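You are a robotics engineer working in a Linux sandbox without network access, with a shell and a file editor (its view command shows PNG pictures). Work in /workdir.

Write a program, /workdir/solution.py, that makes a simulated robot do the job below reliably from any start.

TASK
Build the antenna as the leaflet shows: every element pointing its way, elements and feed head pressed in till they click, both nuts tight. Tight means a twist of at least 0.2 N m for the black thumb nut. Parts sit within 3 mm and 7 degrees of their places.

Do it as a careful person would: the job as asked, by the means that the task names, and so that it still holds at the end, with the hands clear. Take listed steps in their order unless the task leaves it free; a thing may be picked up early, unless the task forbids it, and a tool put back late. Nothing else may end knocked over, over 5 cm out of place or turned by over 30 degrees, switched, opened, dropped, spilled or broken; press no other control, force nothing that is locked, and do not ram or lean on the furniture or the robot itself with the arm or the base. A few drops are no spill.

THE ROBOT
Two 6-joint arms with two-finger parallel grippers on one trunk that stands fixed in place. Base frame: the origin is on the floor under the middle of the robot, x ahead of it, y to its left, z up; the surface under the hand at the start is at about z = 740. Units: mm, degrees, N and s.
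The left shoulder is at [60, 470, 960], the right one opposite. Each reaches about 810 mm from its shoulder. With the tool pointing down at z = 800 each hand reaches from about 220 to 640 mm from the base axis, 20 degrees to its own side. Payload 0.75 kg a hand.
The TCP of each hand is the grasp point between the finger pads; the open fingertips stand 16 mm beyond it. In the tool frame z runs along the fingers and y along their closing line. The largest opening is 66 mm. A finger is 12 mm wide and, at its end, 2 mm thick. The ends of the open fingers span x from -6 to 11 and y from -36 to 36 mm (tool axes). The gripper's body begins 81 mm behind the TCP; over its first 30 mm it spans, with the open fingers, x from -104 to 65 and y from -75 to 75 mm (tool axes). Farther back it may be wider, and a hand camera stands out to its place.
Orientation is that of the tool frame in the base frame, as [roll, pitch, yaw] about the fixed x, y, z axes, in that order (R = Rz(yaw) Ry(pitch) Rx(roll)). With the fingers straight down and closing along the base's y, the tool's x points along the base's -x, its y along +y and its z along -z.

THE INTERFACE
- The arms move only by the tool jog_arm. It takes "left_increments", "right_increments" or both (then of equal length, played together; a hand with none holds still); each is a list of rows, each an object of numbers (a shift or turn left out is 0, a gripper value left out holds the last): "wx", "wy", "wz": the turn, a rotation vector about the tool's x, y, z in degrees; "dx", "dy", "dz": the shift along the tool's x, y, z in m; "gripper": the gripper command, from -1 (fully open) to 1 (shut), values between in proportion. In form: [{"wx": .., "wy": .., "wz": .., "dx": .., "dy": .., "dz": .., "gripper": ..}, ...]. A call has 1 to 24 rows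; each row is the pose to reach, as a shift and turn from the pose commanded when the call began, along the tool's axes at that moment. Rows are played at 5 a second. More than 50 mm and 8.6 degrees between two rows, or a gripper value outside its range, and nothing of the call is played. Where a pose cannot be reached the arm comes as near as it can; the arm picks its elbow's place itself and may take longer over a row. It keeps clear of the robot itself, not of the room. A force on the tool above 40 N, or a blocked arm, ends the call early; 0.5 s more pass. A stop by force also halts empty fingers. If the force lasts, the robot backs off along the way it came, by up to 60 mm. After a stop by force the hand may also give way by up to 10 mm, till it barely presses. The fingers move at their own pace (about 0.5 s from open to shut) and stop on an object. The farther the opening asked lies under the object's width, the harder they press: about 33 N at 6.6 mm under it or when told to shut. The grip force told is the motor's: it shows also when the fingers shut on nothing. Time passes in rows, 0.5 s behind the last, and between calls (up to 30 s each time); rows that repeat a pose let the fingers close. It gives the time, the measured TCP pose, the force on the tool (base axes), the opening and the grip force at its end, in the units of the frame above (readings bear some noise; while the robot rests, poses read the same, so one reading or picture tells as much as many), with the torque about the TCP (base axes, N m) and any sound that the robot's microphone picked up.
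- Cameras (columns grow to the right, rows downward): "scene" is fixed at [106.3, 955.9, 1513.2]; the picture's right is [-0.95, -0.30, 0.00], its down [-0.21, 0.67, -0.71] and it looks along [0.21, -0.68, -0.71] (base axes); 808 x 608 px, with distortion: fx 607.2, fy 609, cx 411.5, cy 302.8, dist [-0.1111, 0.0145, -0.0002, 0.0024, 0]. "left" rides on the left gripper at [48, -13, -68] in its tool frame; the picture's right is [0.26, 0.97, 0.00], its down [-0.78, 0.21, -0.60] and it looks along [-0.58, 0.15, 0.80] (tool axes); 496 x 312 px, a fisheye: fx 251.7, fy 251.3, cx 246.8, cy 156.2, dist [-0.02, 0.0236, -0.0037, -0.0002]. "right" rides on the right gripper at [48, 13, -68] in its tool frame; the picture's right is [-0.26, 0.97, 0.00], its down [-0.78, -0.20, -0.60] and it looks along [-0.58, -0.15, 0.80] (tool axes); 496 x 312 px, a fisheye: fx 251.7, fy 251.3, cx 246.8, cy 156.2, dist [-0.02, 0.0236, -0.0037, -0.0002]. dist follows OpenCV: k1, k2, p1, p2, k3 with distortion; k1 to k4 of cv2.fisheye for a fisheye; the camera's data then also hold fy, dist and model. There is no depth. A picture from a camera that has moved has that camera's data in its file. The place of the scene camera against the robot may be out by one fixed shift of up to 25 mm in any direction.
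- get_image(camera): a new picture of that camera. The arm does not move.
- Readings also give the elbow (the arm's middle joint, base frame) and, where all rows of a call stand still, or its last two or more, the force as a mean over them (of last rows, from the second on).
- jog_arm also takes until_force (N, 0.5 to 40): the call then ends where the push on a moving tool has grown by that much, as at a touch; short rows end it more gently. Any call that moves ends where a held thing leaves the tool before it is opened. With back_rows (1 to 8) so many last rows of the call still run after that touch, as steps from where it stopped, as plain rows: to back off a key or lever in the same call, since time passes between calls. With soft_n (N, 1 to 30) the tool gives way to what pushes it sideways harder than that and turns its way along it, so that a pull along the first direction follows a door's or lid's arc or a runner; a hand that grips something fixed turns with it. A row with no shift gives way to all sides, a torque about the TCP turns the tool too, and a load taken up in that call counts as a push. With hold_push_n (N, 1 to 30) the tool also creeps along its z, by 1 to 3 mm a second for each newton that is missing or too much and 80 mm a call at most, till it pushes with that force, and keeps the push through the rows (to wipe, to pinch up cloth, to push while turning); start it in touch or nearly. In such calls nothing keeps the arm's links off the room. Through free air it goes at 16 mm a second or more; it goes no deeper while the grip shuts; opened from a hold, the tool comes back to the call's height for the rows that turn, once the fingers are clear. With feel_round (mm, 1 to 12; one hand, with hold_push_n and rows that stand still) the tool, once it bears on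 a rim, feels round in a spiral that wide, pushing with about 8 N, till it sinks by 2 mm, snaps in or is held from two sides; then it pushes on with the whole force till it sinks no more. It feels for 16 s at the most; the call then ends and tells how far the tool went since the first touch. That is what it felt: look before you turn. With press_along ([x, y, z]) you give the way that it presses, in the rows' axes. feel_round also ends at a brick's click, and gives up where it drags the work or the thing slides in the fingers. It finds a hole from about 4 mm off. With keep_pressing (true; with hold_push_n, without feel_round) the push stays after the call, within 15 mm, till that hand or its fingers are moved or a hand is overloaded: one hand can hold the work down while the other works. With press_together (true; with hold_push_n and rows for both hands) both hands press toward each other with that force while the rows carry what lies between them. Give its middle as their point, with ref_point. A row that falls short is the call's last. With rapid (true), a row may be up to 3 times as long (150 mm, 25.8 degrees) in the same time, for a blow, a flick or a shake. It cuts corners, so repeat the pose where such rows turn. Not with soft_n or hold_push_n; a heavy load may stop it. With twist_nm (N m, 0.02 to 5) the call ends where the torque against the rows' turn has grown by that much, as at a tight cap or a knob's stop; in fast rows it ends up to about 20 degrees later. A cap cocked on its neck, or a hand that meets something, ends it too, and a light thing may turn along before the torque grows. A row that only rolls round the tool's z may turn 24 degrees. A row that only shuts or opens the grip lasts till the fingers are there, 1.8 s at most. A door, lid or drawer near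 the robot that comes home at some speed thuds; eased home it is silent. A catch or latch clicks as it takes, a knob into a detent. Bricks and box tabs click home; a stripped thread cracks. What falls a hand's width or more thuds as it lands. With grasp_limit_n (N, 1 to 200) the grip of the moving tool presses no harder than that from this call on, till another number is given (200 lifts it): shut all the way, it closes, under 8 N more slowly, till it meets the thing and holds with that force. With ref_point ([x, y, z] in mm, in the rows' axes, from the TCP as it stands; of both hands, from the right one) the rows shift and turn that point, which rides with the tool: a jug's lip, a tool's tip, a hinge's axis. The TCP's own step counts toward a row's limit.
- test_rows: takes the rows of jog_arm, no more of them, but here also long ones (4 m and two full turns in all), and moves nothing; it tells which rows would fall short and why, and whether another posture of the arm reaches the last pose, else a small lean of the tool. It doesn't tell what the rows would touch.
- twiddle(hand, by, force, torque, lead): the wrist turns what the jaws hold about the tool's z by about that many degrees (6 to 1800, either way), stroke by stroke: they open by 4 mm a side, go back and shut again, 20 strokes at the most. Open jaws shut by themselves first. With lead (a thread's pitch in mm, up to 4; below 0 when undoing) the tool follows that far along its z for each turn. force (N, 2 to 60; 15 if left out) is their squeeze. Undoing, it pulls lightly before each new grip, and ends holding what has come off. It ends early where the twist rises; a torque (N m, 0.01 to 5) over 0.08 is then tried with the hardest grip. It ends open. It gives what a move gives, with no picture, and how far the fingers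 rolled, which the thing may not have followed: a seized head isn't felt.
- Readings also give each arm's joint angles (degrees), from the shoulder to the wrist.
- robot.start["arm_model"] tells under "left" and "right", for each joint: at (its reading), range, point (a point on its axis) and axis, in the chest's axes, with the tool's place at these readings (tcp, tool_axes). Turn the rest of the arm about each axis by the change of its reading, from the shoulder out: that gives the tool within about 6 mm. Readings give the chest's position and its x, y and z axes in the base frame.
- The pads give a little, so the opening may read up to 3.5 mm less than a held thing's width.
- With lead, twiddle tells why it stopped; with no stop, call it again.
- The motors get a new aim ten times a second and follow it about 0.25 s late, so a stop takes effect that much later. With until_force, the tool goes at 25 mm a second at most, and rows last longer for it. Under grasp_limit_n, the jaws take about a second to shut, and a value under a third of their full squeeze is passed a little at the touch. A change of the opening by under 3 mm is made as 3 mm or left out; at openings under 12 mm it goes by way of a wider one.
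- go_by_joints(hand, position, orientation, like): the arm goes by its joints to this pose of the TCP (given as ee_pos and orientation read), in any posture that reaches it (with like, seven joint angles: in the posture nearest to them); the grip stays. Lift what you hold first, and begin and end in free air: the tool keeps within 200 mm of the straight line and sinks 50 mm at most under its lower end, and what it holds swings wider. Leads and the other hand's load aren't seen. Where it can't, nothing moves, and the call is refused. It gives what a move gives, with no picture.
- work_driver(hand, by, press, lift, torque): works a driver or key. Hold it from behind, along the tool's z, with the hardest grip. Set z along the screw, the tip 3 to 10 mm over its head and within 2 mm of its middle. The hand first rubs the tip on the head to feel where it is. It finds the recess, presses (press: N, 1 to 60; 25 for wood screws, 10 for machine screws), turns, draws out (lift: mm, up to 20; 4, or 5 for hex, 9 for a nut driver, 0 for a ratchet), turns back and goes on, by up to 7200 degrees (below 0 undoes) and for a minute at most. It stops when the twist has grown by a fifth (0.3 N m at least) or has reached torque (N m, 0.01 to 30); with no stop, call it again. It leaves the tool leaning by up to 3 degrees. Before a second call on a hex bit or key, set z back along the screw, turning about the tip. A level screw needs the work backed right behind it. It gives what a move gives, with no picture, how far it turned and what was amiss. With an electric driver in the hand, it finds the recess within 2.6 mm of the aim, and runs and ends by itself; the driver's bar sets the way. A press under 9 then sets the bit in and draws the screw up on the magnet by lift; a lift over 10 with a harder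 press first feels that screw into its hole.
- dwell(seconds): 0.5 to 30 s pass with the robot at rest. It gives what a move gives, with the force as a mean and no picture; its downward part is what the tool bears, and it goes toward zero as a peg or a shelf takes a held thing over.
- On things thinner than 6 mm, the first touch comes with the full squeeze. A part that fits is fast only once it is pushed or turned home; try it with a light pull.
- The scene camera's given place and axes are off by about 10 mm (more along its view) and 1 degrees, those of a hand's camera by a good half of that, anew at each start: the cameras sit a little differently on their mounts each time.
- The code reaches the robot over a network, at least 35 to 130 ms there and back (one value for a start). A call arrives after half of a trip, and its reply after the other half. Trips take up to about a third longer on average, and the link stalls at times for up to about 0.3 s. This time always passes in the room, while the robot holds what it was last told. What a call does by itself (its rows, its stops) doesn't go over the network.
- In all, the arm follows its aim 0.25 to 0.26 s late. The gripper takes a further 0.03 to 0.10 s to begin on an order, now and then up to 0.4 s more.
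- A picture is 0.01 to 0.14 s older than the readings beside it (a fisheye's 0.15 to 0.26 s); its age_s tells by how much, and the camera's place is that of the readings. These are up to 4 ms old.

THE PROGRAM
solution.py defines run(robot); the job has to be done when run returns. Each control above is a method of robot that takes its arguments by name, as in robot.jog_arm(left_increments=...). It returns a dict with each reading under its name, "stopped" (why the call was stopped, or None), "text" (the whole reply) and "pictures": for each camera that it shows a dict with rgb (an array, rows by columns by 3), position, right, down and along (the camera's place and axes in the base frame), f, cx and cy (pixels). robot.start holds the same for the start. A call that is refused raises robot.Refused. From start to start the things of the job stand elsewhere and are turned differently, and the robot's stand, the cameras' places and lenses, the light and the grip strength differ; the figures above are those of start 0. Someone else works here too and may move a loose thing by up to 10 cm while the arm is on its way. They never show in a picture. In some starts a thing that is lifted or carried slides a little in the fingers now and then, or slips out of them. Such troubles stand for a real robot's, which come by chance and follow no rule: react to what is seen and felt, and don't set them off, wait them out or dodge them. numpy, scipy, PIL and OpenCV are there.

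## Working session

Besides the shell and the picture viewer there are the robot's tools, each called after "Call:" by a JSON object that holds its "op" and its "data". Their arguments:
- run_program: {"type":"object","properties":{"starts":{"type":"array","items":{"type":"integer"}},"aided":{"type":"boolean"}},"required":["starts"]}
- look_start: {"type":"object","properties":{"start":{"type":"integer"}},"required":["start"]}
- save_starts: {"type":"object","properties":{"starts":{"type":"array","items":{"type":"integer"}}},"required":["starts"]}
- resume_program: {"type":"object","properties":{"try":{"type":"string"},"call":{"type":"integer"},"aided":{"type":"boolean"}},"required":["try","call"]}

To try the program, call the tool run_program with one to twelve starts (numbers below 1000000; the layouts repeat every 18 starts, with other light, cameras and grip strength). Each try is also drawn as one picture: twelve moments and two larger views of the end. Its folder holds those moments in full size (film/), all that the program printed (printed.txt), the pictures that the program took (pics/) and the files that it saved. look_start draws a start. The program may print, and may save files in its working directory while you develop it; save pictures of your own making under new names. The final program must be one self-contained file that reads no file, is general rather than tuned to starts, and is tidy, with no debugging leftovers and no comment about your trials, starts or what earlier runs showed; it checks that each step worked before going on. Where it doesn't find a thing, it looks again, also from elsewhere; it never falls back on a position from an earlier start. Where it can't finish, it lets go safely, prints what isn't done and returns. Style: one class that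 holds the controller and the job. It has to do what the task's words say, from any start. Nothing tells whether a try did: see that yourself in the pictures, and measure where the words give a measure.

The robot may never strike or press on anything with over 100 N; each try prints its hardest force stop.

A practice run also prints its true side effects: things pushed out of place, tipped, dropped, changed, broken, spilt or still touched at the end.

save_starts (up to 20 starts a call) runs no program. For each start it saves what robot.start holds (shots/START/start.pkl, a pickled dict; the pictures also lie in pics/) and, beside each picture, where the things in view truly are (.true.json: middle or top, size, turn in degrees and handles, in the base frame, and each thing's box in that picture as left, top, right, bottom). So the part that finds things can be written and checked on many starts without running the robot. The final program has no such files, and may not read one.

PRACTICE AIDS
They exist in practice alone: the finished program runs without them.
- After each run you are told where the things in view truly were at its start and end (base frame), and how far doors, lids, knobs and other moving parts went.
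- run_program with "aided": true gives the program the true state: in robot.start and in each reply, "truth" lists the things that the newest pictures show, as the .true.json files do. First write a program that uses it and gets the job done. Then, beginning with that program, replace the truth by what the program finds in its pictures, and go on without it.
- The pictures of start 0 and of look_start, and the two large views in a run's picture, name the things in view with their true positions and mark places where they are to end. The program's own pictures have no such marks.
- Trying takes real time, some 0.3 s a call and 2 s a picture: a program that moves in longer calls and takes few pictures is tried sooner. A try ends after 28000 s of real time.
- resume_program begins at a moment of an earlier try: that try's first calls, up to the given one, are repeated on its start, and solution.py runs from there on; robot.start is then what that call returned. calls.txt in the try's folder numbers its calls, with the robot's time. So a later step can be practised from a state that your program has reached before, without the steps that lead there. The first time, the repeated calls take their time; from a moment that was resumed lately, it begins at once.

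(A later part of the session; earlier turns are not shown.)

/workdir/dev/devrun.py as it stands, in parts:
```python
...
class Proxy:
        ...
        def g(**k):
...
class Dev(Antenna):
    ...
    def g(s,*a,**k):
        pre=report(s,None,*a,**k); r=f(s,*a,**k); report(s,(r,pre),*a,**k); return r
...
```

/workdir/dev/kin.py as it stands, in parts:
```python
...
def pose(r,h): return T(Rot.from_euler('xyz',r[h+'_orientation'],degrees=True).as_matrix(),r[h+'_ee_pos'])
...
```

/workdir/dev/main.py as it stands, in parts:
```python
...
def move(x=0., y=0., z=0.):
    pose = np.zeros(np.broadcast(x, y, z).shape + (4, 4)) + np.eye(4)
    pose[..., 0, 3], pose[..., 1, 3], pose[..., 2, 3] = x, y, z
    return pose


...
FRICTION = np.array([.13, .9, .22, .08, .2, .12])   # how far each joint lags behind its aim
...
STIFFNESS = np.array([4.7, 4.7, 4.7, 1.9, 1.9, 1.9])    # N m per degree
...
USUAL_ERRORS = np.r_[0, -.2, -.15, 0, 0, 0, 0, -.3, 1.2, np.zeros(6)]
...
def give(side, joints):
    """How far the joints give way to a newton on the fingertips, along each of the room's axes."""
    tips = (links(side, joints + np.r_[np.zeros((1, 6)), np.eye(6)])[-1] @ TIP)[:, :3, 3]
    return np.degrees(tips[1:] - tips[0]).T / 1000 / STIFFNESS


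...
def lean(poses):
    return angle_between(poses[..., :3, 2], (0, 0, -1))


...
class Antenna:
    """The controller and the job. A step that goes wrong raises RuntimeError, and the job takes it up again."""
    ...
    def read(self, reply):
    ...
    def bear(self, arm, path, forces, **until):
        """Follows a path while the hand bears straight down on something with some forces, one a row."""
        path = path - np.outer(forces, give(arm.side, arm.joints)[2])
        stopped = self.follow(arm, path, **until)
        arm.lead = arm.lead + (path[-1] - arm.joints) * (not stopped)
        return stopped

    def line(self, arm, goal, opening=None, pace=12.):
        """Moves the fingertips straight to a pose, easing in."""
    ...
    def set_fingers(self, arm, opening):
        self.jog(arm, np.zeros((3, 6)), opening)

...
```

Call:
{"op": "run_program", "data": {"starts": [171,172,173,174,175,176,177,178,179,180,181,182]}}

```text
start 171: the program ran to its end; ended at 2537 s after 1272 calls; force stops 0; side effects: none; picture: runs/060_start171/film.png
truly, at the start (base frame, mm): upper boom middle [264.0, 294.0, 758.0], turned -92.0 degrees; red antenna element middle [586.0, 722.0, 747.0], turned 48.0 degrees; red antenna element middle [559.0, 15.0, 760.0], turned -91.0 degrees; orange antenna element middle [421.0, 796.0, 747.0], turned -166.0 degrees; orange antenna element middle [390.0, 18.0, 761.0], turned 89.0 degrees; yellow antenna element middle [364.0, 474.0, 747.0], turned -153.0 degrees; yellow antenna element middle [565.0, -103.0, 747.0], turned 86.0 degrees; green antenna element middle [541.0, 478.0, 747.0], turned 141.0 degrees; green antenna element middle [542.0, 103.0, 747.0], turned 141.0 degrees; blue antenna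 element middle [559.0, 269.0, 747.0], turned -154.0 degrees; blue antenna element middle [401.0, 258.0, 751.0], turned -142.0 degrees; purple antenna element middle [324.0, 718.0, 748.0], turned 96.0 degrees; purple antenna element middle [384.0, -118.0, 748.0], turned -78.0 degrees; brass spacer middle [314.0, 572.0, 750.0], turned 146.0 degrees; white spacer middle [361.0, 332.0, 750.0], turned 177.0 degrees; black thumb nut middle [258.0, -48.0, 756.0], turned -177.0 degrees
truly, at the end (base frame, mm): upper boom middle [450.0, 290.0, 840.0], turned -90.0 degrees; red antenna element middle [520.0, 425.0, 812.0], turned -90.0 degrees; red antenna element middle [380.0, 425.0, 852.0], turned 90.0 degrees; orange antenna element middle [392.0, 368.0, 812.0], turned 90.0 degrees; orange antenna element middle [508.0, 368.0, 852.0], turned -90.0 degrees; yellow antenna element middle [498.0, 317.0, 812.0], turned -90.0 degrees; yellow antenna element middle [403.0, 317.0, 852.0], turned 90.0 degrees; green antenna element middle [489.0, 271.0, 852.0], turned -90.0 degrees; green antenna element middle [411.0, 271.0, 812.0], turned 90.0 degrees; blue antenna element middle [419.0, 229.0, 852.0], turned 90.0 degrees; blue antenna element middle [482.0, 229.0, 812.0], turned -90.0 degrees; purple antenna element middle [424.0, 189.0, 812.0], turned 90.0 degrees; purple antenna element middle [476.0, 189.0, 852.0], turned -90.0 degrees; brass spacer middle [450.0, 464.0, 820.0], turned 145.0 degrees; white spacer middle [450.0, 152.0, 820.0], turned 177.0 degrees; black thumb nut middle [450.0, 152.0, 858.0], turned -28.0 degrees
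The antenna is built.

start 172: the program ran to its end; ended at 2733 s after 1360 calls; force stops 0; side effects: none; picture: runs/060_start172/film.png
truly, at the start (base frame, mm): upper boom middle [271.0, 294.0, 756.0], turned 99.0 degrees; red antenna element middle [475.0, 816.0, 747.0], turned -171.0 degrees; red antenna element middle [570.0, 157.0, 747.0], turned 90.0 degrees; orange antenna element middle [695.0, 755.0, 747.0], turned 79.0 degrees; orange antenna element middle [613.0, 322.0, 747.0], turned 173.0 degrees; yellow antenna element middle [488.0, 559.0, 747.0], turned 7.0 degrees; yellow antenna element middle [610.0, 4.0, 747.0], turned 4.0 degrees; green antenna element middle [408.0, 432.0, 747.0], turned -54.0 degrees; green antenna element middle [402.0, -124.0, 747.0], turned -142.0 degrees; blue antenna element middle [610.0, 587.0, 747.0], turned -157.0 degrees; blue antenna element middle [291.0, -98.0, 747.0], turned -169.0 degrees; purple antenna element middle [617.0, 464.0, 748.0], turned -36.0 degrees; purple antenna element middle [406.0, 118.0, 748.0], turned 4.0 degrees; brass spacer middle [375.0, 693.0, 750.0], turned -179.0 degrees; white spacer middle [344.0, 332.0, 750.0], turned 74.0 degrees; black thumb nut middle [446.0, 317.0, 748.0], turned 15.0 degrees
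truly, at the end (base frame, mm): upper boom middle [500.0, 340.0, 840.0], turned -90.0 degrees; red antenna element middle [430.0, 475.0, 851.0], turned 90.0 degrees; red antenna element middle [570.0, 477.0, 812.0], turned -88.0 degrees; orange antenna element middle [558.0, 418.0, 852.0], turned -90.0 degrees; orange antenna element middle [442.0, 418.0, 812.0], turned 90.0 degrees; yellow antenna element middle [453.0, 367.0, 852.0], turned 90.0 degrees; yellow antenna element middle [548.0, 367.0, 812.0], turned -90.0 degrees; green antenna element middle [539.0, 321.0, 852.0], turned -89.0 degrees; blue antenna element middle [469.0, 279.0, 852.0], turned 90.0 degrees; blue antenna element middle [531.0, 279.0, 812.0], turned -89.0 degrees; purple antenna element middle [474.0, 239.0, 812.0], turned 90.0 degrees; purple antenna element middle [526.0, 239.0, 852.0], turned -90.0 degrees; brass spacer middle [500.0, 514.0, 820.0], turned -134.0 degrees; black thumb nut middle [500.0, 202.0, 858.0], turned -165.0 degrees; black thumb nut middle [500.0, 514.0, 858.0], turned 152.0 degrees; feed head middle [500.0, 163.0, 856.0], turned -89.0 degrees
the red element is not at its place
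the right arm was stopped: stopped in row 5 (right hand): the held thing left the tool; the commanded pose is now the measured one
the purple element slipped out of the right hand
the left arm finds no free way
The antenna is built.

start 173: the program ran to its end; ended at 2562 s after 1277 calls; force stops 0; side effects: none; picture: runs/060_start173/film.png
truly, at the start (base frame, mm): upper boom middle [244.0, 66.0, 758.0], turned -86.0 degrees; red antenna element middle [535.0, 490.0, 760.0], turned -92.0 degrees; red antenna element middle [390.0, 116.0, 747.0], turned 75.0 degrees; orange antenna element middle [571.0, 152.0, 747.0], turned -133.0 degrees; orange antenna element middle [354.0, -259.0, 747.0], turned -83.0 degrees; yellow antenna element middle [332.0, 203.0, 747.0], turned 52.0 degrees; yellow antenna element middle [516.0, -14.0, 751.0], turned -51.0 degrees; green antenna element middle [424.0, 590.0, 747.0], turned 9.0 degrees; green antenna element middle [645.0, -140.0, 747.0], turned 160.0 degrees; blue antenna element middle [579.0, 324.0, 747.0], turned 115.0 degrees; blue antenna element middle [230.0, -208.0, 752.0], turned 31.0 degrees; purple antenna element middle [482.0, 311.0, 748.0], turned 175.0 degrees; purple antenna element middle [547.0, -237.0, 748.0], turned -24.0 degrees; brass spacer middle [403.0, 295.0, 750.0], turned 31.0 degrees; white spacer middle [512.0, 583.0, 750.0], turned 3.0 degrees; black thumb nut middle [551.0, -331.0, 748.0], turned 16.0 degrees
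truly, at the end (base frame, mm): upper boom middle [450.0, 90.0, 840.0], turned -90.0 degrees; red antenna element middle [380.0, 225.0, 852.0], turned 90.0 degrees; red antenna element middle [521.0, 225.0, 812.0], turned -90.0 degrees; orange antenna element middle [392.0, 168.0, 812.0], turned 90.0 degrees; orange antenna element middle [508.0, 168.0, 852.0], turned -90.0 degrees; yellow antenna element middle [403.0, 117.0, 852.0], turned 90.0 degrees; yellow antenna element middle [497.0, 117.0, 812.0], turned -90.0 degrees; green antenna element middle [411.0, 72.0, 812.0], turned 89.0 degrees; green antenna element middle [489.0, 70.0, 852.0], turned -90.0 degrees; blue antenna element middle [419.0, 29.0, 852.0], turned 90.0 degrees; blue antenna element middle [481.0, 29.0, 812.0], turned -89.0 degrees; purple antenna element middle [425.0, -11.0, 812.0], turned 91.0 degrees; purple antenna element middle [476.0, -11.0, 852.0], turned -90.0 degrees; brass spacer middle [450.0, 264.0, 820.0], turned 48.0 degrees; white spacer middle [450.0, -48.0, 820.0], turned 0.0 degrees; black thumb nut middle [450.0, -48.0, 858.0], turned -119.0 degrees
the right arm was stopped: stopped in row 5 (right hand): the held thing left the tool; the commanded pose is now the measured one
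the white feed head slipped out of the right hand
The antenna is built.

start 174: the program ran to its end; ended at 2580 s after 1306 calls; force stops 1, the hardest at 40 N; side effects: none; picture: runs/060_start174/film.png
truly, at the start (base frame, mm): upper boom middle [252.0, 279.0, 758.0], turned -90.0 degrees; red antenna element middle [558.0, 624.0, 747.0], turned 41.0 degrees; red antenna element middle [427.0, 275.0, 750.0], turned -67.0 degrees; orange antenna element middle [455.0, 791.0, 747.0], turned 60.0 degrees; orange antenna element middle [490.0, 86.0, 761.0], turned 92.0 degrees; yellow antenna element middle [407.0, 521.0, 747.0], turned -178.0 degrees; yellow antenna element middle [407.0, 178.0, 752.0], turned 122.0 degrees; green antenna element middle [541.0, 366.0, 747.0], turned -12.0 degrees; green antenna element middle [289.0, -130.0, 747.0], turned 71.0 degrees; blue antenna element middle [546.0, 469.0, 747.0], turned -34.0 degrees; blue antenna element middle [577.0, 178.0, 747.0], turned -95.0 degrees; purple antenna element middle [334.0, 630.0, 748.0], turned -61.0 degrees; purple antenna element middle [330.0, 6.0, 748.0], turned 68.0 degrees; brass spacer middle [288.0, 713.0, 750.0], turned 58.0 degrees; white spacer middle [211.0, 415.0, 750.0], turned 100.0 degrees; black thumb nut middle [656.0, -87.0, 748.0], turned -142.0 degrees
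truly, at the end (base frame, mm): upper boom middle [450.0, 290.0, 840.0], turned -90.0 degrees; red antenna element middle [520.0, 424.0, 812.0], turned -91.0 degrees; red antenna element middle [380.0, 425.0, 852.0], turned 90.0 degrees; orange antenna element middle [509.0, 368.0, 851.0], turned -90.0 degrees; orange antenna element middle [392.0, 367.0, 812.0], turned 91.0 degrees; yellow antenna element middle [498.0, 317.0, 812.0], turned -90.0 degrees; green antenna element middle [489.0, 271.0, 852.0], turned -90.0 degrees; blue antenna element middle [419.0, 229.0, 852.0], turned 90.0 degrees; blue antenna element middle [481.0, 229.0, 812.0], turned -89.0 degrees; purple antenna element middle [425.0, 189.0, 812.0], turned 90.0 degrees; purple antenna element middle [476.0, 189.0, 852.0], turned -90.0 degrees; brass spacer middle [450.0, 464.0, 820.0], turned 64.0 degrees; black thumb nut middle [450.0, 464.0, 858.0], turned -68.0 degrees; black thumb nut middle [450.0, 152.0, 858.0], turned 37.0 degrees; feed head middle [450.0, 113.0, 856.0], turned -179.0 degrees; spacer board middle [255.0, 600.0, 750.0], turned -90.0 degrees
the left arm finds no free way
the left arm was stopped: stopped in row 21 (left hand): the held thing left the tool; the commanded pose is now the measured one
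the red element slipped out of the left hand
the left arm finds no free way
the red element has shifted in the left hand
The antenna is built.

start 175: the program ran to its end; ended at 4092 s after 2060 calls; force stops 0; side effects: none; picture: runs/060_start175/film.png
truly, at the start (base frame, mm): upper boom middle [319.0, 347.0, 758.0], turned -91.0 degrees; red antenna element middle [544.0, 471.0, 747.0], turned -68.0 degrees; red antenna element middle [623.0, 73.0, 760.0], turned -102.0 degrees; orange antenna element middle [596.0, 644.0, 747.0], turned 82.0 degrees; orange antenna element middle [624.0, -89.0, 747.0], turned 175.0 degrees; yellow antenna element middle [414.0, 420.0, 747.0], turned -109.0 degrees; yellow antenna element middle [579.0, -20.0, 761.0], turned -102.0 degrees; green antenna element middle [283.0, 778.0, 747.0], turned 105.0 degrees; green antenna element middle [600.0, 211.0, 747.0], turned 160.0 degrees; blue antenna element middle [402.0, 543.0, 747.0], turned 33.0 degrees; blue antenna element middle [575.0, 319.0, 747.0], turned 86.0 degrees; purple antenna element middle [378.0, 776.0, 748.0], turned -37.0 degrees; purple antenna element middle [567.0, 157.0, 748.0], turned 178.0 degrees; brass spacer middle [400.0, 630.0, 750.0], turned 104.0 degrees; white spacer middle [244.0, 356.0, 750.0], turned -178.0 degrees; black thumb nut middle [339.0, 96.0, 749.0], turned -150.0 degrees
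truly, at the end (base frame, mm): upper boom middle [500.0, 340.0, 840.0], turned -90.0 degrees; red antenna element middle [571.0, 475.0, 812.0], turned -90.0 degrees; red antenna element middle [430.0, 474.0, 852.0], turned 91.0 degrees; orange antenna element middle [442.0, 418.0, 812.0], turned 90.0 degrees; orange antenna element middle [558.0, 418.0, 852.0], turned -90.0 degrees; yellow antenna element middle [548.0, 367.0, 812.0], turned -90.0 degrees; yellow antenna element middle [453.0, 367.0, 852.0], turned 90.0 degrees; green antenna element middle [539.0, 321.0, 852.0], turned -90.0 degrees; green antenna element middle [461.0, 320.0, 812.0], turned 91.0 degrees; blue antenna element middle [469.0, 278.0, 852.0], turned 90.0 degrees; blue antenna element middle [532.0, 279.0, 812.0], turned -90.0 degrees; purple antenna element middle [526.0, 239.0, 852.0], turned -90.0 degrees; purple antenna element middle [474.0, 239.0, 812.0], turned 90.0 degrees; brass spacer middle [500.0, 514.0, 820.0], turned 108.0 degrees; white spacer middle [500.0, 202.0, 820.0], turned 16.0 degrees; black thumb nut middle [500.0, 514.0, 858.0], turned -95.0 degrees
the green element did not go into its hole
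the right hand missed the white spacer
the white spacer did not show in the left hand
the white spacer did not show in the left hand
the white spacer cannot be brought to its place
the white spacer cannot be brought to its place
the white spacer cannot be brought to its place
the white spacer cannot be brought to its place
The antenna is built.

start 176: the program ran to its end; ended at 2628 s after 1321 calls; force stops 0; side effects: none; picture: runs/060_start176/film.png
truly, at the start (base frame, mm): upper boom middle [228.0, 311.0, 758.0], turned -90.0 degrees; red antenna element middle [552.0, 791.0, 747.0], turned 124.0 degrees; red antenna element middle [536.0, 25.0, 760.0], turned -90.0 degrees; orange antenna element middle [584.0, 561.0, 747.0], turned -58.0 degrees; orange antenna element middle [338.0, -182.0, 747.0], turned -168.0 degrees; yellow antenna element middle [436.0, 774.0, 747.0], turned 64.0 degrees; yellow antenna element middle [682.0, -77.0, 747.0], turned 39.0 degrees; green antenna element middle [576.0, 452.0, 747.0], turned 173.0 degrees; green antenna element middle [571.0, 119.0, 747.0], turned 68.0 degrees; blue antenna element middle [403.0, 384.0, 747.0], turned 83.0 degrees; blue antenna element middle [327.0, 232.0, 747.0], turned 73.0 degrees; purple antenna element middle [555.0, 363.0, 748.0], turned -156.0 degrees; purple antenna element middle [360.0, 67.0, 748.0], turned -96.0 degrees; brass spacer middle [349.0, 303.0, 750.0], turned -48.0 degrees; white spacer middle [296.0, 409.0, 750.0], turned -94.0 degrees; black thumb nut middle [588.0, -116.0, 748.0], turned -86.0 degrees
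truly, at the end (base frame, mm): upper boom middle [450.0, 290.0, 840.0], turned -90.0 degrees; red antenna element middle [521.0, 425.0, 812.0], turned -90.0 degrees; red antenna element middle [380.0, 426.0, 852.0], turned 90.0 degrees; orange antenna element middle [508.0, 368.0, 852.0], turned -90.0 degrees; orange antenna element middle [392.0, 368.0, 812.0], turned 90.0 degrees; yellow antenna element middle [402.0, 317.0, 852.0], turned 91.0 degrees; yellow antenna element middle [497.0, 318.0, 812.0], turned -89.0 degrees; green antenna element middle [489.0, 271.0, 852.0], turned -90.0 degrees; green antenna element middle [411.0, 271.0, 812.0], turned 90.0 degrees; blue antenna element middle [482.0, 229.0, 812.0], turned -90.0 degrees; blue antenna element middle [418.0, 230.0, 852.0], turned 90.0 degrees; purple antenna element middle [425.0, 189.0, 812.0], turned 90.0 degrees; purple antenna element middle [475.0, 189.0, 852.0], turned -90.0 degrees; brass spacer middle [450.0, 464.0, 820.0], turned 55.0 degrees; black thumb nut middle [450.0, 152.0, 858.0], turned -121.0 degrees; black thumb nut middle [450.0, 464.0, 858.0], turned 167.0 degrees
the left hand missed the purple element
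The antenna is built.

start 177: the program ran to its end; ended at 2449 s after 1221 calls; force stops 0; side effects: none; picture: runs/060_start177/film.png
truly, at the start (base frame, mm): upper boom middle [233.0, 114.0, 758.0], turned 96.0 degrees; red antenna element middle [598.0, 562.0, 747.0], turned 35.0 degrees; red antenna element middle [573.0, -298.0, 747.0], turned -61.0 degrees; orange antenna element middle [318.0, 476.0, 747.0], turned -86.0 degrees; orange antenna element middle [548.0, 88.0, 747.0], turned -146.0 degrees; yellow antenna element middle [375.0, 278.0, 747.0], turned -124.0 degrees; yellow antenna element middle [304.0, -388.0, 747.0], turned -7.0 degrees; green antenna element middle [582.0, 325.0, 747.0], turned -118.0 degrees; green antenna element middle [333.0, -225.0, 747.0], turned -70.0 degrees; blue antenna element middle [420.0, 581.0, 747.0], turned 50.0 degrees; blue antenna element middle [552.0, -56.0, 747.0], turned -49.0 degrees; purple antenna element middle [297.0, 255.0, 748.0], turned 92.0 degrees; purple antenna element middle [665.0, -213.0, 748.0], turned -171.0 degrees; brass spacer middle [527.0, 177.0, 750.0], turned -102.0 degrees; white spacer middle [335.0, 107.0, 750.0], turned -12.0 degrees; black thumb nut middle [328.0, 158.0, 748.0], turned 78.0 degrees
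truly, at the end (base frame, mm): upper boom middle [450.0, 90.0, 840.0], turned -90.0 degrees; red antenna element middle [520.0, 226.0, 812.0], turned -89.0 degrees; red antenna element middle [380.0, 225.0, 852.0], turned 90.0 degrees; orange antenna element middle [508.0, 168.0, 852.0], turned -90.0 degrees; yellow antenna element middle [403.0, 117.0, 852.0], turned 90.0 degrees; green antenna element middle [489.0, 70.0, 852.0], turned -90.0 degrees; blue antenna element middle [482.0, 29.0, 812.0], turned -90.0 degrees; blue antenna element middle [419.0, 29.0, 852.0], turned 89.0 degrees; purple antenna element middle [424.0, -11.0, 812.0], turned 90.0 degrees; purple antenna element middle [476.0, -11.0, 852.0], turned -90.0 degrees; brass spacer middle [450.0, 264.0, 820.0], turned -135.0 degrees; white spacer middle [450.0, -48.0, 820.0], turned -61.0 degrees; black thumb nut middle [450.0, 264.0, 858.0], turned -119.0 degrees; black thumb nut middle [450.0, -48.0, 858.0], turned -30.0 degrees; feed head middle [450.0, -87.0, 859.0], turned 91.0 degrees; spacer board middle [255.0, 400.0, 750.0], turned -90.0 degrees
The antenna is built.

start 178: the program ran to its end; ended at 2778 s after 1399 calls; force stops 0; side effects: none; picture: runs/060_start178/film.png
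truly, at the start (base frame, mm): upper boom middle [257.0, 276.0, 750.0], turned -86.0 degrees; red antenna element middle [722.0, 641.0, 747.0], turned 17.0 degrees; red antenna element middle [366.0, 279.0, 749.0], turned 150.0 degrees; orange antenna element middle [439.0, 470.0, 747.0], turned -122.0 degrees; orange antenna element middle [626.0, 284.0, 747.0], turned -83.0 degrees; yellow antenna element middle [630.0, 481.0, 747.0], turned 92.0 degrees; yellow antenna element middle [607.0, 9.0, 747.0], turned 49.0 degrees; green antenna element middle [408.0, 774.0, 747.0], turned 75.0 degrees; green antenna element middle [411.0, -70.0, 747.0], turned 84.0 degrees; blue antenna element middle [591.0, 769.0, 747.0], turned -133.0 degrees; blue antenna element middle [440.0, 55.0, 747.0], turned 30.0 degrees; purple antenna element middle [331.0, 718.0, 748.0], turned 113.0 degrees; purple antenna element middle [345.0, -168.0, 748.0], turned 10.0 degrees; brass spacer middle [556.0, 473.0, 750.0], turned -48.0 degrees; white spacer middle [324.0, 403.0, 758.0], turned -12.0 degrees; black thumb nut middle [624.0, 170.0, 748.0], turned -135.0 degrees
truly, at the end (base frame, mm): upper boom middle [500.0, 290.0, 840.0], turned -90.0 degrees; red antenna element middle [429.0, 424.0, 852.0], turned 91.0 degrees; red antenna element middle [570.0, 426.0, 812.0], turned -90.0 degrees; orange antenna element middle [442.0, 367.0, 812.0], turned 91.0 degrees; orange antenna element middle [558.0, 367.0, 852.0], turned -90.0 degrees; yellow antenna element middle [547.0, 318.0, 812.0], turned -89.0 degrees; yellow antenna element middle [452.0, 316.0, 852.0], turned 90.0 degrees; green antenna element middle [461.0, 271.0, 812.0], turned 90.0 degrees; green antenna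 element middle [539.0, 271.0, 852.0], turned -89.0 degrees; blue antenna element middle [468.0, 228.0, 852.0], turned 90.0 degrees; blue antenna element middle [532.0, 229.0, 812.0], turned -90.0 degrees; purple antenna element middle [474.0, 189.0, 812.0], turned 90.0 degrees; purple antenna element middle [525.0, 188.0, 852.0], turned -90.0 degrees; brass spacer middle [500.0, 464.0, 820.0], turned 173.0 degrees; white spacer middle [500.0, 152.0, 820.0], turned -73.0 degrees; black thumb nut middle [500.0, 152.0, 858.0], turned 151.0 degrees
The antenna is built.

start 179: the program ran to its end; ended at 2542 s after 1294 calls; force stops 0; side effects: none; picture: runs/060_start179/film.png
truly, at the start (base frame, mm): upper boom middle [269.0, 302.0, 756.0], turned 98.0 degrees; red antenna element middle [413.0, 821.0, 747.0], turned 165.0 degrees; red antenna element middle [601.0, 278.0, 747.0], turned 70.0 degrees; orange antenna element middle [720.0, 711.0, 747.0], turned -6.0 degrees; orange antenna element middle [626.0, 135.0, 747.0], turned -137.0 degrees; yellow antenna element middle [404.0, 538.0, 747.0], turned 162.0 degrees; yellow antenna element middle [515.0, -140.0, 747.0], turned -129.0 degrees; green antenna element middle [436.0, 725.0, 762.0], turned 90.0 degrees; green antenna element middle [381.0, 94.0, 747.0], turned -167.0 degrees; blue antenna element middle [576.0, 597.0, 747.0], turned -115.0 degrees; blue antenna element middle [468.0, 155.0, 747.0], turned 76.0 degrees; purple antenna element middle [410.0, 387.0, 748.0], turned 3.0 degrees; purple antenna element middle [403.0, -97.0, 748.0], turned -39.0 degrees; brass spacer middle [634.0, 524.0, 750.0], turned -153.0 degrees; white spacer middle [301.0, 555.0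, 750.0], turned 142.0 degrees; black thumb nut middle [454.0, 311.0, 749.0], turned 78.0 degrees
truly, at the end (base frame, mm): upper boom middle [500.0, 340.0, 840.0], turned -90.0 degrees; red antenna element middle [430.0, 475.0, 852.0], turned 90.0 degrees; red antenna element middle [571.0, 475.0, 812.0], turned -90.0 degrees; orange antenna element middle [558.0, 418.0, 852.0], turned -90.0 degrees; orange antenna element middle [442.0, 418.0, 812.0], turned 90.0 degrees; yellow antenna element middle [547.0, 367.0, 812.0], turned -91.0 degrees; yellow antenna element middle [453.0, 367.0, 852.0], turned 90.0 degrees; green antenna element middle [461.0, 321.0, 812.0], turned 90.0 degrees; green antenna element middle [539.0, 321.0, 852.0], turned -90.0 degrees; blue antenna element middle [469.0, 278.0, 852.0], turned 91.0 degrees; blue antenna element middle [531.0, 279.0, 812.0], turned -91.0 degrees; purple antenna element middle [475.0, 239.0, 812.0], turned 90.0 degrees; purple antenna element middle [526.0, 239.0, 852.0], turned -90.0 degrees; brass spacer middle [500.0, 515.0, 820.0], turned 11.0 degrees; white spacer middle [500.0, 202.0, 820.0], turned 142.0 degrees; black thumb nut middle [500.0, 202.0, 858.0], turned -2.0 degrees
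the red element did not go into its hole
The antenna is built.

start 180: the program ran to its end; ended at 2699 s after 1349 calls; force stops 1, the hardest at 40 N; side effects: none; picture: runs/060_start180/film.png
truly, at the start (base frame, mm): upper boom middle [268.0, 174.0, 758.0], turned -90.0 degrees; red antenna element middle [568.0, 428.0, 747.0], turned 74.0 degrees; red antenna element middle [595.0, -278.0, 747.0], turned -4.0 degrees; orange antenna element middle [579.0, 236.0, 747.0], turned 180.0 degrees; orange antenna element middle [404.0, -77.0, 761.0], turned 89.0 degrees; yellow antenna element middle [206.0, 367.0, 747.0], turned -98.0 degrees; yellow antenna element middle [494.0, 118.0, 752.0], turned -75.0 degrees; green antenna element middle [369.0, 593.0, 747.0], turned -87.0 degrees; green antenna element middle [431.0, -7.0, 747.0], turned -158.0 degrees; blue antenna element middle [543.0, 315.0, 747.0], turned 141.0 degrees; blue antenna element middle [315.0, -173.0, 747.0], turned -91.0 degrees; purple antenna element middle [248.0, 598.0, 748.0], turned -170.0 degrees; purple antenna element middle [589.0, 21.0, 748.0], turned -87.0 degrees; brass spacer middle [258.0, 646.0, 750.0], turned -179.0 degrees; white spacer middle [352.0, 327.0, 750.0], turned 5.0 degrees; black thumb nut middle [260.0, -161.0, 756.0], turned 130.0 degrees
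truly, at the end (base frame, mm): upper boom middle [450.0, 190.0, 840.0], turned -90.0 degrees; red antenna element middle [521.0, 325.0, 812.0], turned -90.0 degrees; red antenna element middle [380.0, 325.0, 852.0], turned 90.0 degrees; orange antenna element middle [392.0, 268.0, 811.0], turned 90.0 degrees; orange antenna element middle [508.0, 267.0, 852.0], turned -91.0 degrees; yellow antenna element middle [403.0, 217.0, 852.0], turned 90.0 degrees; yellow antenna element middle [498.0, 217.0, 812.0], turned -90.0 degrees; green antenna element middle [489.0, 171.0, 852.0], turned -90.0 degrees; green antenna element middle [411.0, 171.0, 812.0], turned 90.0 degrees; blue antenna element middle [482.0, 129.0, 812.0], turned -90.0 degrees; blue antenna element middle [419.0, 129.0, 852.0], turned 90.0 degrees; purple antenna element middle [476.0, 89.0, 852.0], turned -90.0 degrees; purple antenna element middle [424.0, 89.0, 812.0], turned 90.0 degrees; brass spacer middle [451.0, 364.0, 820.0], turned 176.0 degrees; white spacer middle [450.0, 52.0, 820.0], turned 175.0 degrees; black thumb nut middle [450.0, 52.0, 858.0], turned 59.0 degrees
the upper boom has shifted in the left hand
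the orange element did not go into its hole
The antenna is built.

start 181: the program ran to its end; ended at 2544 s after 1270 calls; force stops 0; side effects: none; picture: runs/060_start181/film.png
truly, at the start (base frame, mm): upper boom middle [253.0, 264.0, 758.0], turned -94.0 degrees; red antenna element middle [391.0, 365.0, 747.0], turned 81.0 degrees; red antenna element middle [580.0, 53.0, 747.0], turned 6.0 degrees; orange antenna element middle [545.0, 524.0, 747.0], turned 91.0 degrees; orange antenna element middle [514.0, 143.0, 747.0], turned 86.0 degrees; yellow antenna element middle [410.0, 787.0, 747.0], turned 161.0 degrees; yellow antenna element middle [611.0, -137.0, 747.0], turned -28.0 degrees; green antenna element middle [353.0, 501.0, 747.0], turned 13.0 degrees; green antenna element middle [343.0, 64.0, 747.0], turned 154.0 degrees; blue antenna element middle [705.0, 652.0, 747.0], turned 109.0 degrees; blue antenna element middle [275.0, -145.0, 747.0], turned -9.0 degrees; purple antenna element middle [604.0, 679.0, 748.0], turned -140.0 degrees; purple antenna element middle [587.0, 163.0, 748.0], turned -160.0 degrees; brass spacer middle [590.0, 421.0, 750.0], turned -57.0 degrees; white spacer middle [570.0, 342.0, 750.0], turned 159.0 degrees; black thumb nut middle [440.0, 87.0, 748.0], turned -77.0 degrees
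truly, at the end (base frame, mm): upper boom middle [450.0, 290.0, 840.0], turned -90.0 degrees; red antenna element middle [521.0, 425.0, 811.0], turned -90.0 degrees; red antenna element middle [380.0, 425.0, 852.0], turned 90.0 degrees; orange antenna element middle [508.0, 369.0, 852.0], turned -90.0 degrees; orange antenna element middle [392.0, 368.0, 812.0], turned 90.0 degrees; yellow antenna element middle [497.0, 318.0, 812.0], turned -89.0 degrees; yellow antenna element middle [403.0, 317.0, 852.0], turned 90.0 degrees; green antenna element middle [411.0, 271.0, 812.0], turned 90.0 degrees; green antenna element middle [489.0, 271.0, 852.0], turned -90.0 degrees; blue antenna element middle [481.0, 229.0, 812.0], turned -90.0 degrees; blue antenna element middle [419.0, 229.0, 852.0], turned 90.0 degrees; purple antenna element middle [476.0, 189.0, 852.0], turned -90.0 degrees; purple antenna element middle [424.0, 189.0, 812.0], turned 90.0 degrees; brass spacer middle [450.0, 464.0, 820.0], turned -50.0 degrees; black thumb nut middle [450.0, 464.0, 858.0], turned 24.0 degrees; black thumb nut middle [450.0, 152.0, 858.0], turned -111.0 degrees
the left arm was stopped: stopped in row 5 (left hand): the held thing left the tool; the commanded pose is now the measured one
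the blue element slipped out of the left hand
the blue element did not go into its hole
The antenna is built.

start 182: the program ran to its end; ended at 2447 s after 1244 calls; force stops 0; side effects: none; picture: runs/060_start182/film.png
truly, at the start (base frame, mm): upper boom middle [426.0, 198.0, 758.0], turned 177.0 degrees; red antenna element middle [668.0, 585.0, 747.0], turned 72.0 degrees; red antenna element middle [311.0, -206.0, 747.0], turned -179.0 degrees; orange antenna element middle [397.0, 458.0, 761.0], turned 90.0 degrees; orange antenna element middle [331.0, -19.0, 761.0], turned 83.0 degrees; yellow antenna element middle [472.0, 348.0, 752.0], turned 86.0 degrees; yellow antenna element middle [569.0, 76.0, 747.0], turned -155.0 degrees; green antenna element middle [389.0, 684.0, 747.0], turned 67.0 degrees; green antenna element middle [328.0, -303.0, 747.0], turned -12.0 degrees; blue antenna element middle [594.0, 281.0, 747.0], turned -99.0 degrees; blue antenna element middle [580.0, -35.0, 747.0], turned -128.0 degrees; purple antenna element middle [602.0, 408.0, 748.0], turned -56.0 degrees; purple antenna element middle [648.0, -148.0, 748.0], turned -24.0 degrees; brass spacer middle [384.0, 513.0, 750.0], turned 78.0 degrees; white spacer middle [283.0, 338.0, 750.0], turned -104.0 degrees; black thumb nut middle [576.0, -236.0, 748.0], turned 167.0 degrees
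truly, at the end (base frame, mm): upper boom middle [450.0, 190.0, 840.0], turned -90.0 degrees; red antenna element middle [520.0, 325.0, 812.0], turned -90.0 degrees; red antenna element middle [380.0, 325.0, 852.0], turned 90.0 degrees; orange antenna element middle [392.0, 268.0, 812.0], turned 90.0 degrees; orange antenna element middle [508.0, 268.0, 852.0], turned -90.0 degrees; yellow antenna element middle [403.0, 217.0, 852.0], turned 90.0 degrees; yellow antenna element middle [498.0, 217.0, 812.0], turned -90.0 degrees; green antenna element middle [411.0, 171.0, 812.0], turned 90.0 degrees; green antenna element middle [489.0, 170.0, 852.0], turned -90.0 degrees; blue antenna element middle [482.0, 129.0, 812.0], turned -90.0 degrees; blue antenna element middle [419.0, 129.0, 852.0], turned 90.0 degrees; purple antenna element middle [425.0, 89.0, 812.0], turned 91.0 degrees; purple antenna element middle [476.0, 89.0, 852.0], turned -90.0 degrees; white spacer middle [450.0, 52.0, 820.0], turned -55.0 degrees; black thumb nut middle [450.0, 52.0, 858.0], turned -164.0 degrees; black thumb nut middle [450.0, 364.0, 858.0], turned -49.0 degrees
The antenna is built.
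```

```bash
cd /workdir; ls runs/060_start177 runs/060_start177/film; ls runs/060_start177/pics | tail -8; grep -rl "feed head" --include=*.json . 2>/dev/null | head -5; grep -rl "feed head middle" . --include=*.txt --include=*.md 2>/dev/null | head; tail -25 runs/060_start177/calls.txt | tr '\n' ';'; for d in runs/0[45]*; do [ -f $d/notes.txt ] && awk -v d=${d:5} '/ route /{r=$3" "$4; s=""} /   feel /{s=$0; sub(/.*->/,"",s)} /   press /{t=$0; sub(/ +press /," ",t); sub(/(SNAP|no) .*/,"",t); s=s t} / inspect /{if(r=="white feed") print d, s, $3,$4,$5}' $d/notes.txt | tr -s ' ' | cut -c1-190; done
```

```text
runs/060_start177:
calls.txt
film
film.png
pics
printed.txt
solution.py

runs/060_start177/film:
00_0s.png
01_50s.png
02_113s.png
03_238s.png
04_374s.png
05_583s.png
06_850s.png
07_1051s.png
08_1298s.png
09_1685s.png
10_2077s.png
11_2449s.png
956_left.json
956_left.png
968_right.json
968_right.png
981_left.json
981_left.png
993_left.json
993_left.png
1197 2403.5 s jog_arm;1198 2404.5 s jog_arm;1199 2405.4 s jog_arm;1200 2406.4 s jog_arm;1201 2407.5 s dwell;1202 2407.6 s get_image;1203 2408.8 s jog_arm;1204 2409.7 s jog_arm;1205 2410.7 s jog_arm;1206 2411.7 s jog_arm;1207 2412.6 s jog_arm;1208 2420.9 s jog_arm;1209 2423.5 s jog_arm;1210 2425.5 s jog_arm;1211 2426.6 s jog_arm;1212 2427.8 s jog_arm;1213 2429.3 s jog_arm;1214 2430.4 s dwell;1215 2430.5 s get_image;1216 2436.0 s jog_arm;1217 2437.4 s jog_arm;1218 2442.6 s jog_arm;1219 2443.7 s dwell;1220 2443.8 s get_image;1221 2449.0 s jog_arm;040_start100 [-0.4, -0.1, 6.2, 2.1, -1.4, -179.8] False 20.9 held calls 2 [-0.7 0.3 -1.7] thumb calls 2 [-2. 1.1 -1.8] [0.1, -1.6, 0.9,
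040_start101 [-0.5, -1.6, 5.1, 2.5, 0.3, -89.8] False 20.8 held calls 2 [-0.4 -0.1 -0.1] thumb calls 2 [-0.8 0.2 -3.6] [-0.7, -2.0, 0.1,
040_start102 [0.5, -2.6, 7.7, -0.6, -0.7, -89.9] False 20.8 held calls 2 [-0.6 0.2 -2.2] thumb calls 2 [-1. 1.1 -3.1] [-0.2, -0.8, -0.1,
040_start103 [-0.1, -1.6, 5.7, -1.4, -1.0, 0.4] False 20.8 held calls 2 [-0.3 0.2 -3.9] [-0.5, -1.6, -0.0,
040_start104 [0.1, -1.3, 6.8, -1.7, -1.3, 1.0] False 20.8 held calls 2 [-0.3 0.2 -3.4] thumb calls 2 [ 0.9 -1.1 -0.7] [-0.7, -1.1, -0.3,
040_start105 [0.6, -2.3, 9.6, -0.8, 0.6, 0.8] False 21.0 held calls 2 [-0.3 1.8 -3.7] thumb calls 2 [-0.9 1.8 -4.7] [-0.0, -1.0, -0.2,
040_start106 [0.6, -0.7, 6.2, -0.2, 0.0, 0.5] False 20.9 held calls 2 [-0.3 0.3 -4.1] [-0.0, -1.7, 0.4,
040_start107 [0.1, -0.1, 6.0, 0.2, 0.4, 89.8] False 20.8 held calls 2 [-0.4 0.6 -3.6] [0.2, -1.0, -0.3,
040_start115 [0.1, -2.7, 6.4, 1.3, 0.1, -90.1] False 21.1 held calls 2 [-0.4 -0.3 -1.6] thumb calls 2 [-0.6 -0.1 -2.6] [-0.1, -0.9, -0.1,
040_start116 [-0.1, -2.4, 5.6, 1.0, -2.0, 89.9] False 20.8 held calls 2 [-0.2 -0.2 -2.5] thumb calls 3 [-2. -1.6 -1.7] [0.3, -2.1, -0.1,
040_start78 [-0.3, -2.1, 7.3, -1.1, -0.2, 89.7] False 20.8 held calls 2 [-0.5 -0. -2.5] thumb calls 2 [ 2.6 4.2 -3.2] [0.7, -2.3, 0.7,
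044_start109 [0.6, -0.8, 5.1, 0.0, 1.2, -90.3] False 20.7 held calls 2 [-0.9 0.4 -3.5] [0.3, -1.5, -0.2,
044_start110 [0.8, -2.7, 4.8, -2.6, -0.5, 89.7] False 20.8 held calls 2 [-0.1 0.6 -3.2] thumb calls 1 [-0.2 1.3 -0.6] [1.6, -1.7, 1.0,
044_start111 [-0.1, -3.5, 5.1, 1.6, -2.5, 90.1] False 20.8 held calls 2 [-0.4 -0.1 -0.3] thumb calls 2 [-5.8 0.8 -4.8] [-0.1, -1.6, -0.7,
044_start112 [-1.3, -1.3, 4.8, 0.9, -2.0, -179.9] False 20.8 held calls 2 [-0.1 0.1 -1.5] [-0.7, -0.7, 0.1,
044_start113 [0.1, -1.0, 6.5, -0.4, -0.3, -90.2] False 20.9 held calls 2 [-0.1 -0.4 -4.8] [-1.1, -1.6, 0.3,
044_start114 [-0.6, -2.8, 4.8, -0.7, -1.1, 90.6] False 20.8 held calls 2 [-0. 0.3 -3.8] [-0.5, -2.0, 0.2,
044_start117 [0.2, -2.5, 4.7, -0.1, -0.0, 89.6] False 20.7 held calls 2 [-0.3 0.4 -4. ] [-0.3, -2.0, 0.2,
044_start119 [0.1, -0.5, 2.6, 0.0, 0.6, -90.1] True 21.0 held calls 0 [-0.1 -0. 0.3] [-1.0, -1.9, 0.1,
044_start121 [-0.7, -2.1, 6.5, -1.9, -1.9, 1.3] False 20.8 held calls 2 [ 0.3 0.1 -1.7] thumb calls 2 [-0.7 -1. -4.8] [-0.2, -1.4, -0.2,
044_start126 [1.4, -2.9, 6.5, -0.4, 0.4, 0.2] False 20.7 held calls 2 [-0.9 0.7 -3.5] thumb calls 2 [-1.1 1.2 -1.5] [0.4, -1.5, -0.0,
055_start134 [2.2, -2.3, 4.5, -0.9, -0.2, -0.4] False 21.0 held calls 2 [-0. 0. 4.] thumb calls 2 [-2.1 -1.3 -5.2] [0.5, -1.9, 0.6,
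055_start146 [0.3, -2.6, 7.0, -0.4, -0.4, 89.8] False 20.7 held calls 2 [-0. 0.2 -1.6] thumb calls 2 [ 0.3 1.6 -1.6] [1.9, -1.2, 1.2,
055_start170 [0.4, -3.1, 6.8, 1.1, -1.6, 89.8] False 21.0 held calls 2 [-0.6 -0.1 -1.4] thumb calls 3 [-2. 0.2 -3.8] [-0.6, 0.6, 0.8,
057_start158 [0.7, -0.5, 6.3, -0.4, 2.3, -89.6] False 20.8 held calls 2 [-0.4 0.2 -4.1] [0.6, -2.1, 0.9,
057_start159 [1.1, -2.6, 6.1, -2.2, -0.1, -0.2] False 20.9 held calls 2 [-0.7 2.4 -5.4] [-0.4, -0.9, 1.5,
057_start160 [0.4, -2.8, 5.1, -0.5, -0.5, 1.1] False 20.7 held calls 2 [ 0.1 -0. -1.9] thumb calls 2 [ 3.6 -2.5 -0.5] [-0.5, -1.4, 0.3,
057_start161 [0.8, -2.3, 7.2, -0.7, -0.2, -89.9] False 20.7 held calls 2 [-0.4 0.1 -2. ] thumb calls 3 [-2.9 1. -1.5] [-1.1, -0.9, 0.2,
057_start164 [0.5, -2.7, 5.9, -0.5, -0.2, 90.0] False 20.9 held calls 2 [-0.4 0.5 -4.5] [1.2, -1.7, 1.1,
057_start165 [-0.1, -3.1, 5.3, 1.3, -2.7, 89.3] False 20.9 held calls 2 [-0.5 -0.1 -0.5] thumb calls 2 [-2.6 0.1 -4.7] [0.2, -1.2, -0.5,
057_start168 [-0.9, -2.3, 2.2, -1.7, -1.4, 90.1] False 20.9 held calls 2 [0.1 0.2 0.1] [0.3, -1.7, 0.6,
057_start224 [0.2, -3.5, 4.6, 1.0, 4.2, -179.7] False 20.7 held calls 2 [-0.1 0.2 -0.1] thumb calls 2 [-1.9 -2.4 -2.7] [0.0, -2.0, -0.4,
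```

View /workdir/runs/060_start177/film.png

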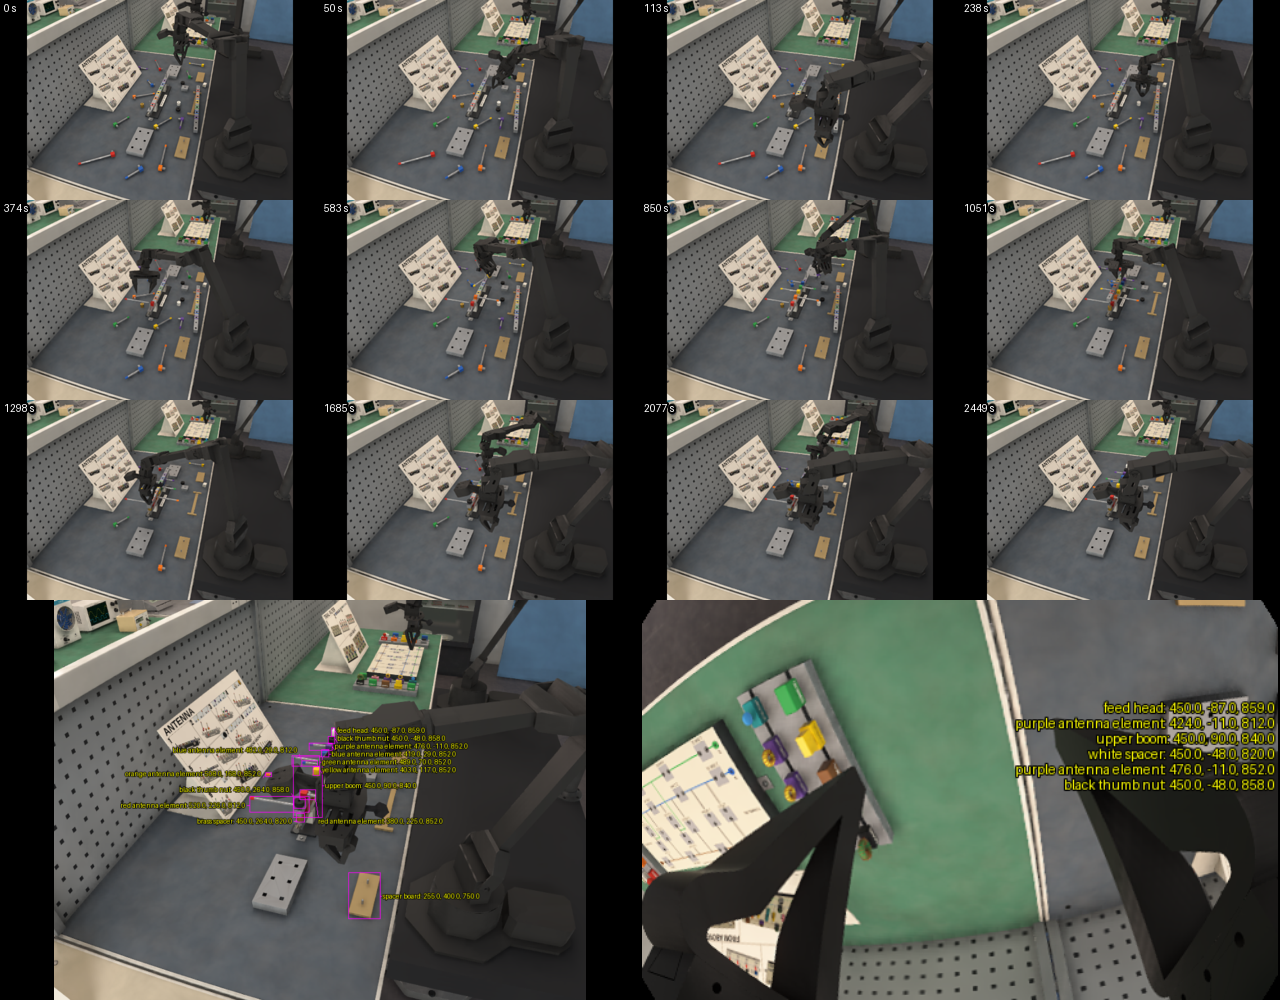

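```bash
cd /workdir; cat > solution.py <<'E'
def run(robot):
    s = robot.start
    print([l for l in s['text'].split('\n') if l.strip() and not l.startswith(('left_', 'chest', 'left joints', 'right joints', 'right_elbow', 'right_joint'))])
    r = robot.get_image(camera='right')
    print([t for t in r.get('truth', []) if 'feed head' in str(t)[:60]] if isinstance(r.get('truth'), list) else str(r.get('truth'))[:1500])
    open('/nonexistent/probe')
E
```

```text
(no output)
```

Call:
{"op": "resume_program", "data": {"try": "060_start177", "call": 1210, "aided": true}}

```text
start 177: the program crashed; ended at 2426 s after 1 calls; force stops 0; side effects: antenna head is still touched; picture: runs/061_start177/film.png
truly, at the start (base frame, mm): upper boom middle [233.0, 114.0, 758.0], turned 96.0 degrees; red antenna element middle [598.0, 562.0, 747.0], turned 35.0 degrees; red antenna element middle [573.0, -298.0, 747.0], turned -61.0 degrees; orange antenna element middle [318.0, 476.0, 747.0], turned -86.0 degrees; orange antenna element middle [548.0, 88.0, 747.0], turned -146.0 degrees; yellow antenna element middle [375.0, 278.0, 747.0], turned -124.0 degrees; yellow antenna element middle [304.0, -388.0, 747.0], turned -7.0 degrees; green antenna element middle [582.0, 325.0, 747.0], turned -118.0 degrees; green antenna element middle [333.0, -225.0, 747.0], turned -70.0 degrees; blue antenna element middle [420.0, 581.0, 747.0], turned 50.0 degrees; blue antenna element middle [552.0, -56.0, 747.0], turned -49.0 degrees; purple antenna element middle [297.0, 255.0, 748.0], turned 92.0 degrees; purple antenna element middle [665.0, -213.0, 748.0], turned -171.0 degrees; brass spacer middle [527.0, 177.0, 750.0], turned -102.0 degrees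; white spacer middle [335.0, 107.0, 750.0], turned -12.0 degrees; black thumb nut middle [328.0, 158.0, 748.0], turned 78.0 degrees
truly, at the end (base frame, mm): upper boom middle [450.0, 90.0, 840.0], turned -90.0 degrees; red antenna element middle [520.0, 226.0, 812.0], turned -89.0 degrees; red antenna element middle [380.0, 225.0, 852.0], turned 90.0 degrees; orange antenna element middle [508.0, 168.0, 852.0], turned -90.0 degrees; orange antenna element middle [392.0, 168.0, 812.0], turned 90.0 degrees; yellow antenna element middle [498.0, 117.0, 812.0], turned -90.0 degrees; yellow antenna element middle [403.0, 117.0, 852.0], turned 90.0 degrees; green antenna element middle [489.0, 70.0, 852.0], turned -90.0 degrees; green antenna element middle [411.0, 71.0, 812.0], turned 90.0 degrees; blue antenna element middle [482.0, 29.0, 812.0], turned -90.0 degrees; blue antenna element middle [419.0, 29.0, 852.0], turned 89.0 degrees; purple antenna element middle [424.0, -11.0, 812.0], turned 90.0 degrees; purple antenna element middle [476.0, -11.0, 852.0], turned -90.0 degrees; brass spacer middle [450.0, 264.0, 820.0], turned -135.0 degrees; white spacer middle [450.0, -48.0, 820.0], turned -61.0 degrees; black thumb nut middle [450.0, 264.0, 858.0], turned -119.0 degrees
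['t: 2425.5', 'right_ee_pos: [282.7, -543.6, 1020.2]', 'right_orientation: [-178.6, -0.2, -176.7]', 'right_contact_force: [-0.1, 0.1, 0.0]', 'right_mean force: [-0.51, -0.04, 0.04]', 'right_moment: [0.07, 0.01, 0.0]', 'right_gripper_width: 65.5', 'right_finger_force: 0.1', 'heard: snap']
[]
Traceback (most recent call last):
  File "solution.py", line 6, in run
    open('/nonexistent/probe')
    ~~~~^^^^^^^^^^^^^^^^^^^^^^
FileNotFoundError: [Errno 2] No such file or directory: '/nonexistent/probe'
```

```bash
cd /workdir; cp solution.py cache/probe_text.py; cp cache/solution_060.py solution.py
```

```text
(no output)
```

```bash
cd /workdir; cat > dev/t11.py <<'E'
from devrun import *
def run(robot):
    c=Antenna.__new__(Antenna); c.robot=robot; c.snapped=False
    c.arms=[Record(name=n,side=s,errors=USUAL_ERRORS,lead=np.zeros(6),load=None) for n,s in(('left',1),('right',-1))]; c.read(robot.start); arm=c.arms[0]
    def tell(tag):
        T=[t for cam in('left','scene') for t in robot.get_image(camera=cam).get('truth',[]) if 'feed head' in str(t)]
        print(tag,arm.pose[:3,3].round(1),round(lean(arm.pose)),c.reply['left_contact_force'],arm.opening,[l for l in c.reply['text'].split('\n') if 'heard' in l],str(T[:1])[:130])
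    tell('snap'); g=give(1,arm.joints)[2]
    arm.lead=-np.sign(g)*FRICTION-26*g+2*g/(g@(g*STIFFNESS))/np.radians(1000)
    c.bear(arm,arm.joints,[-1]); tell('unload')
    c.set_fingers(arm,31); tell('open')
    c.line(arm,arm.pose@move(z=-40)); tell('back')
E
printf "import sys; sys.path.insert(0,'/workdir/dev')\nfrom t11 import run\n" > solution.py
```

```text
(no output)
```

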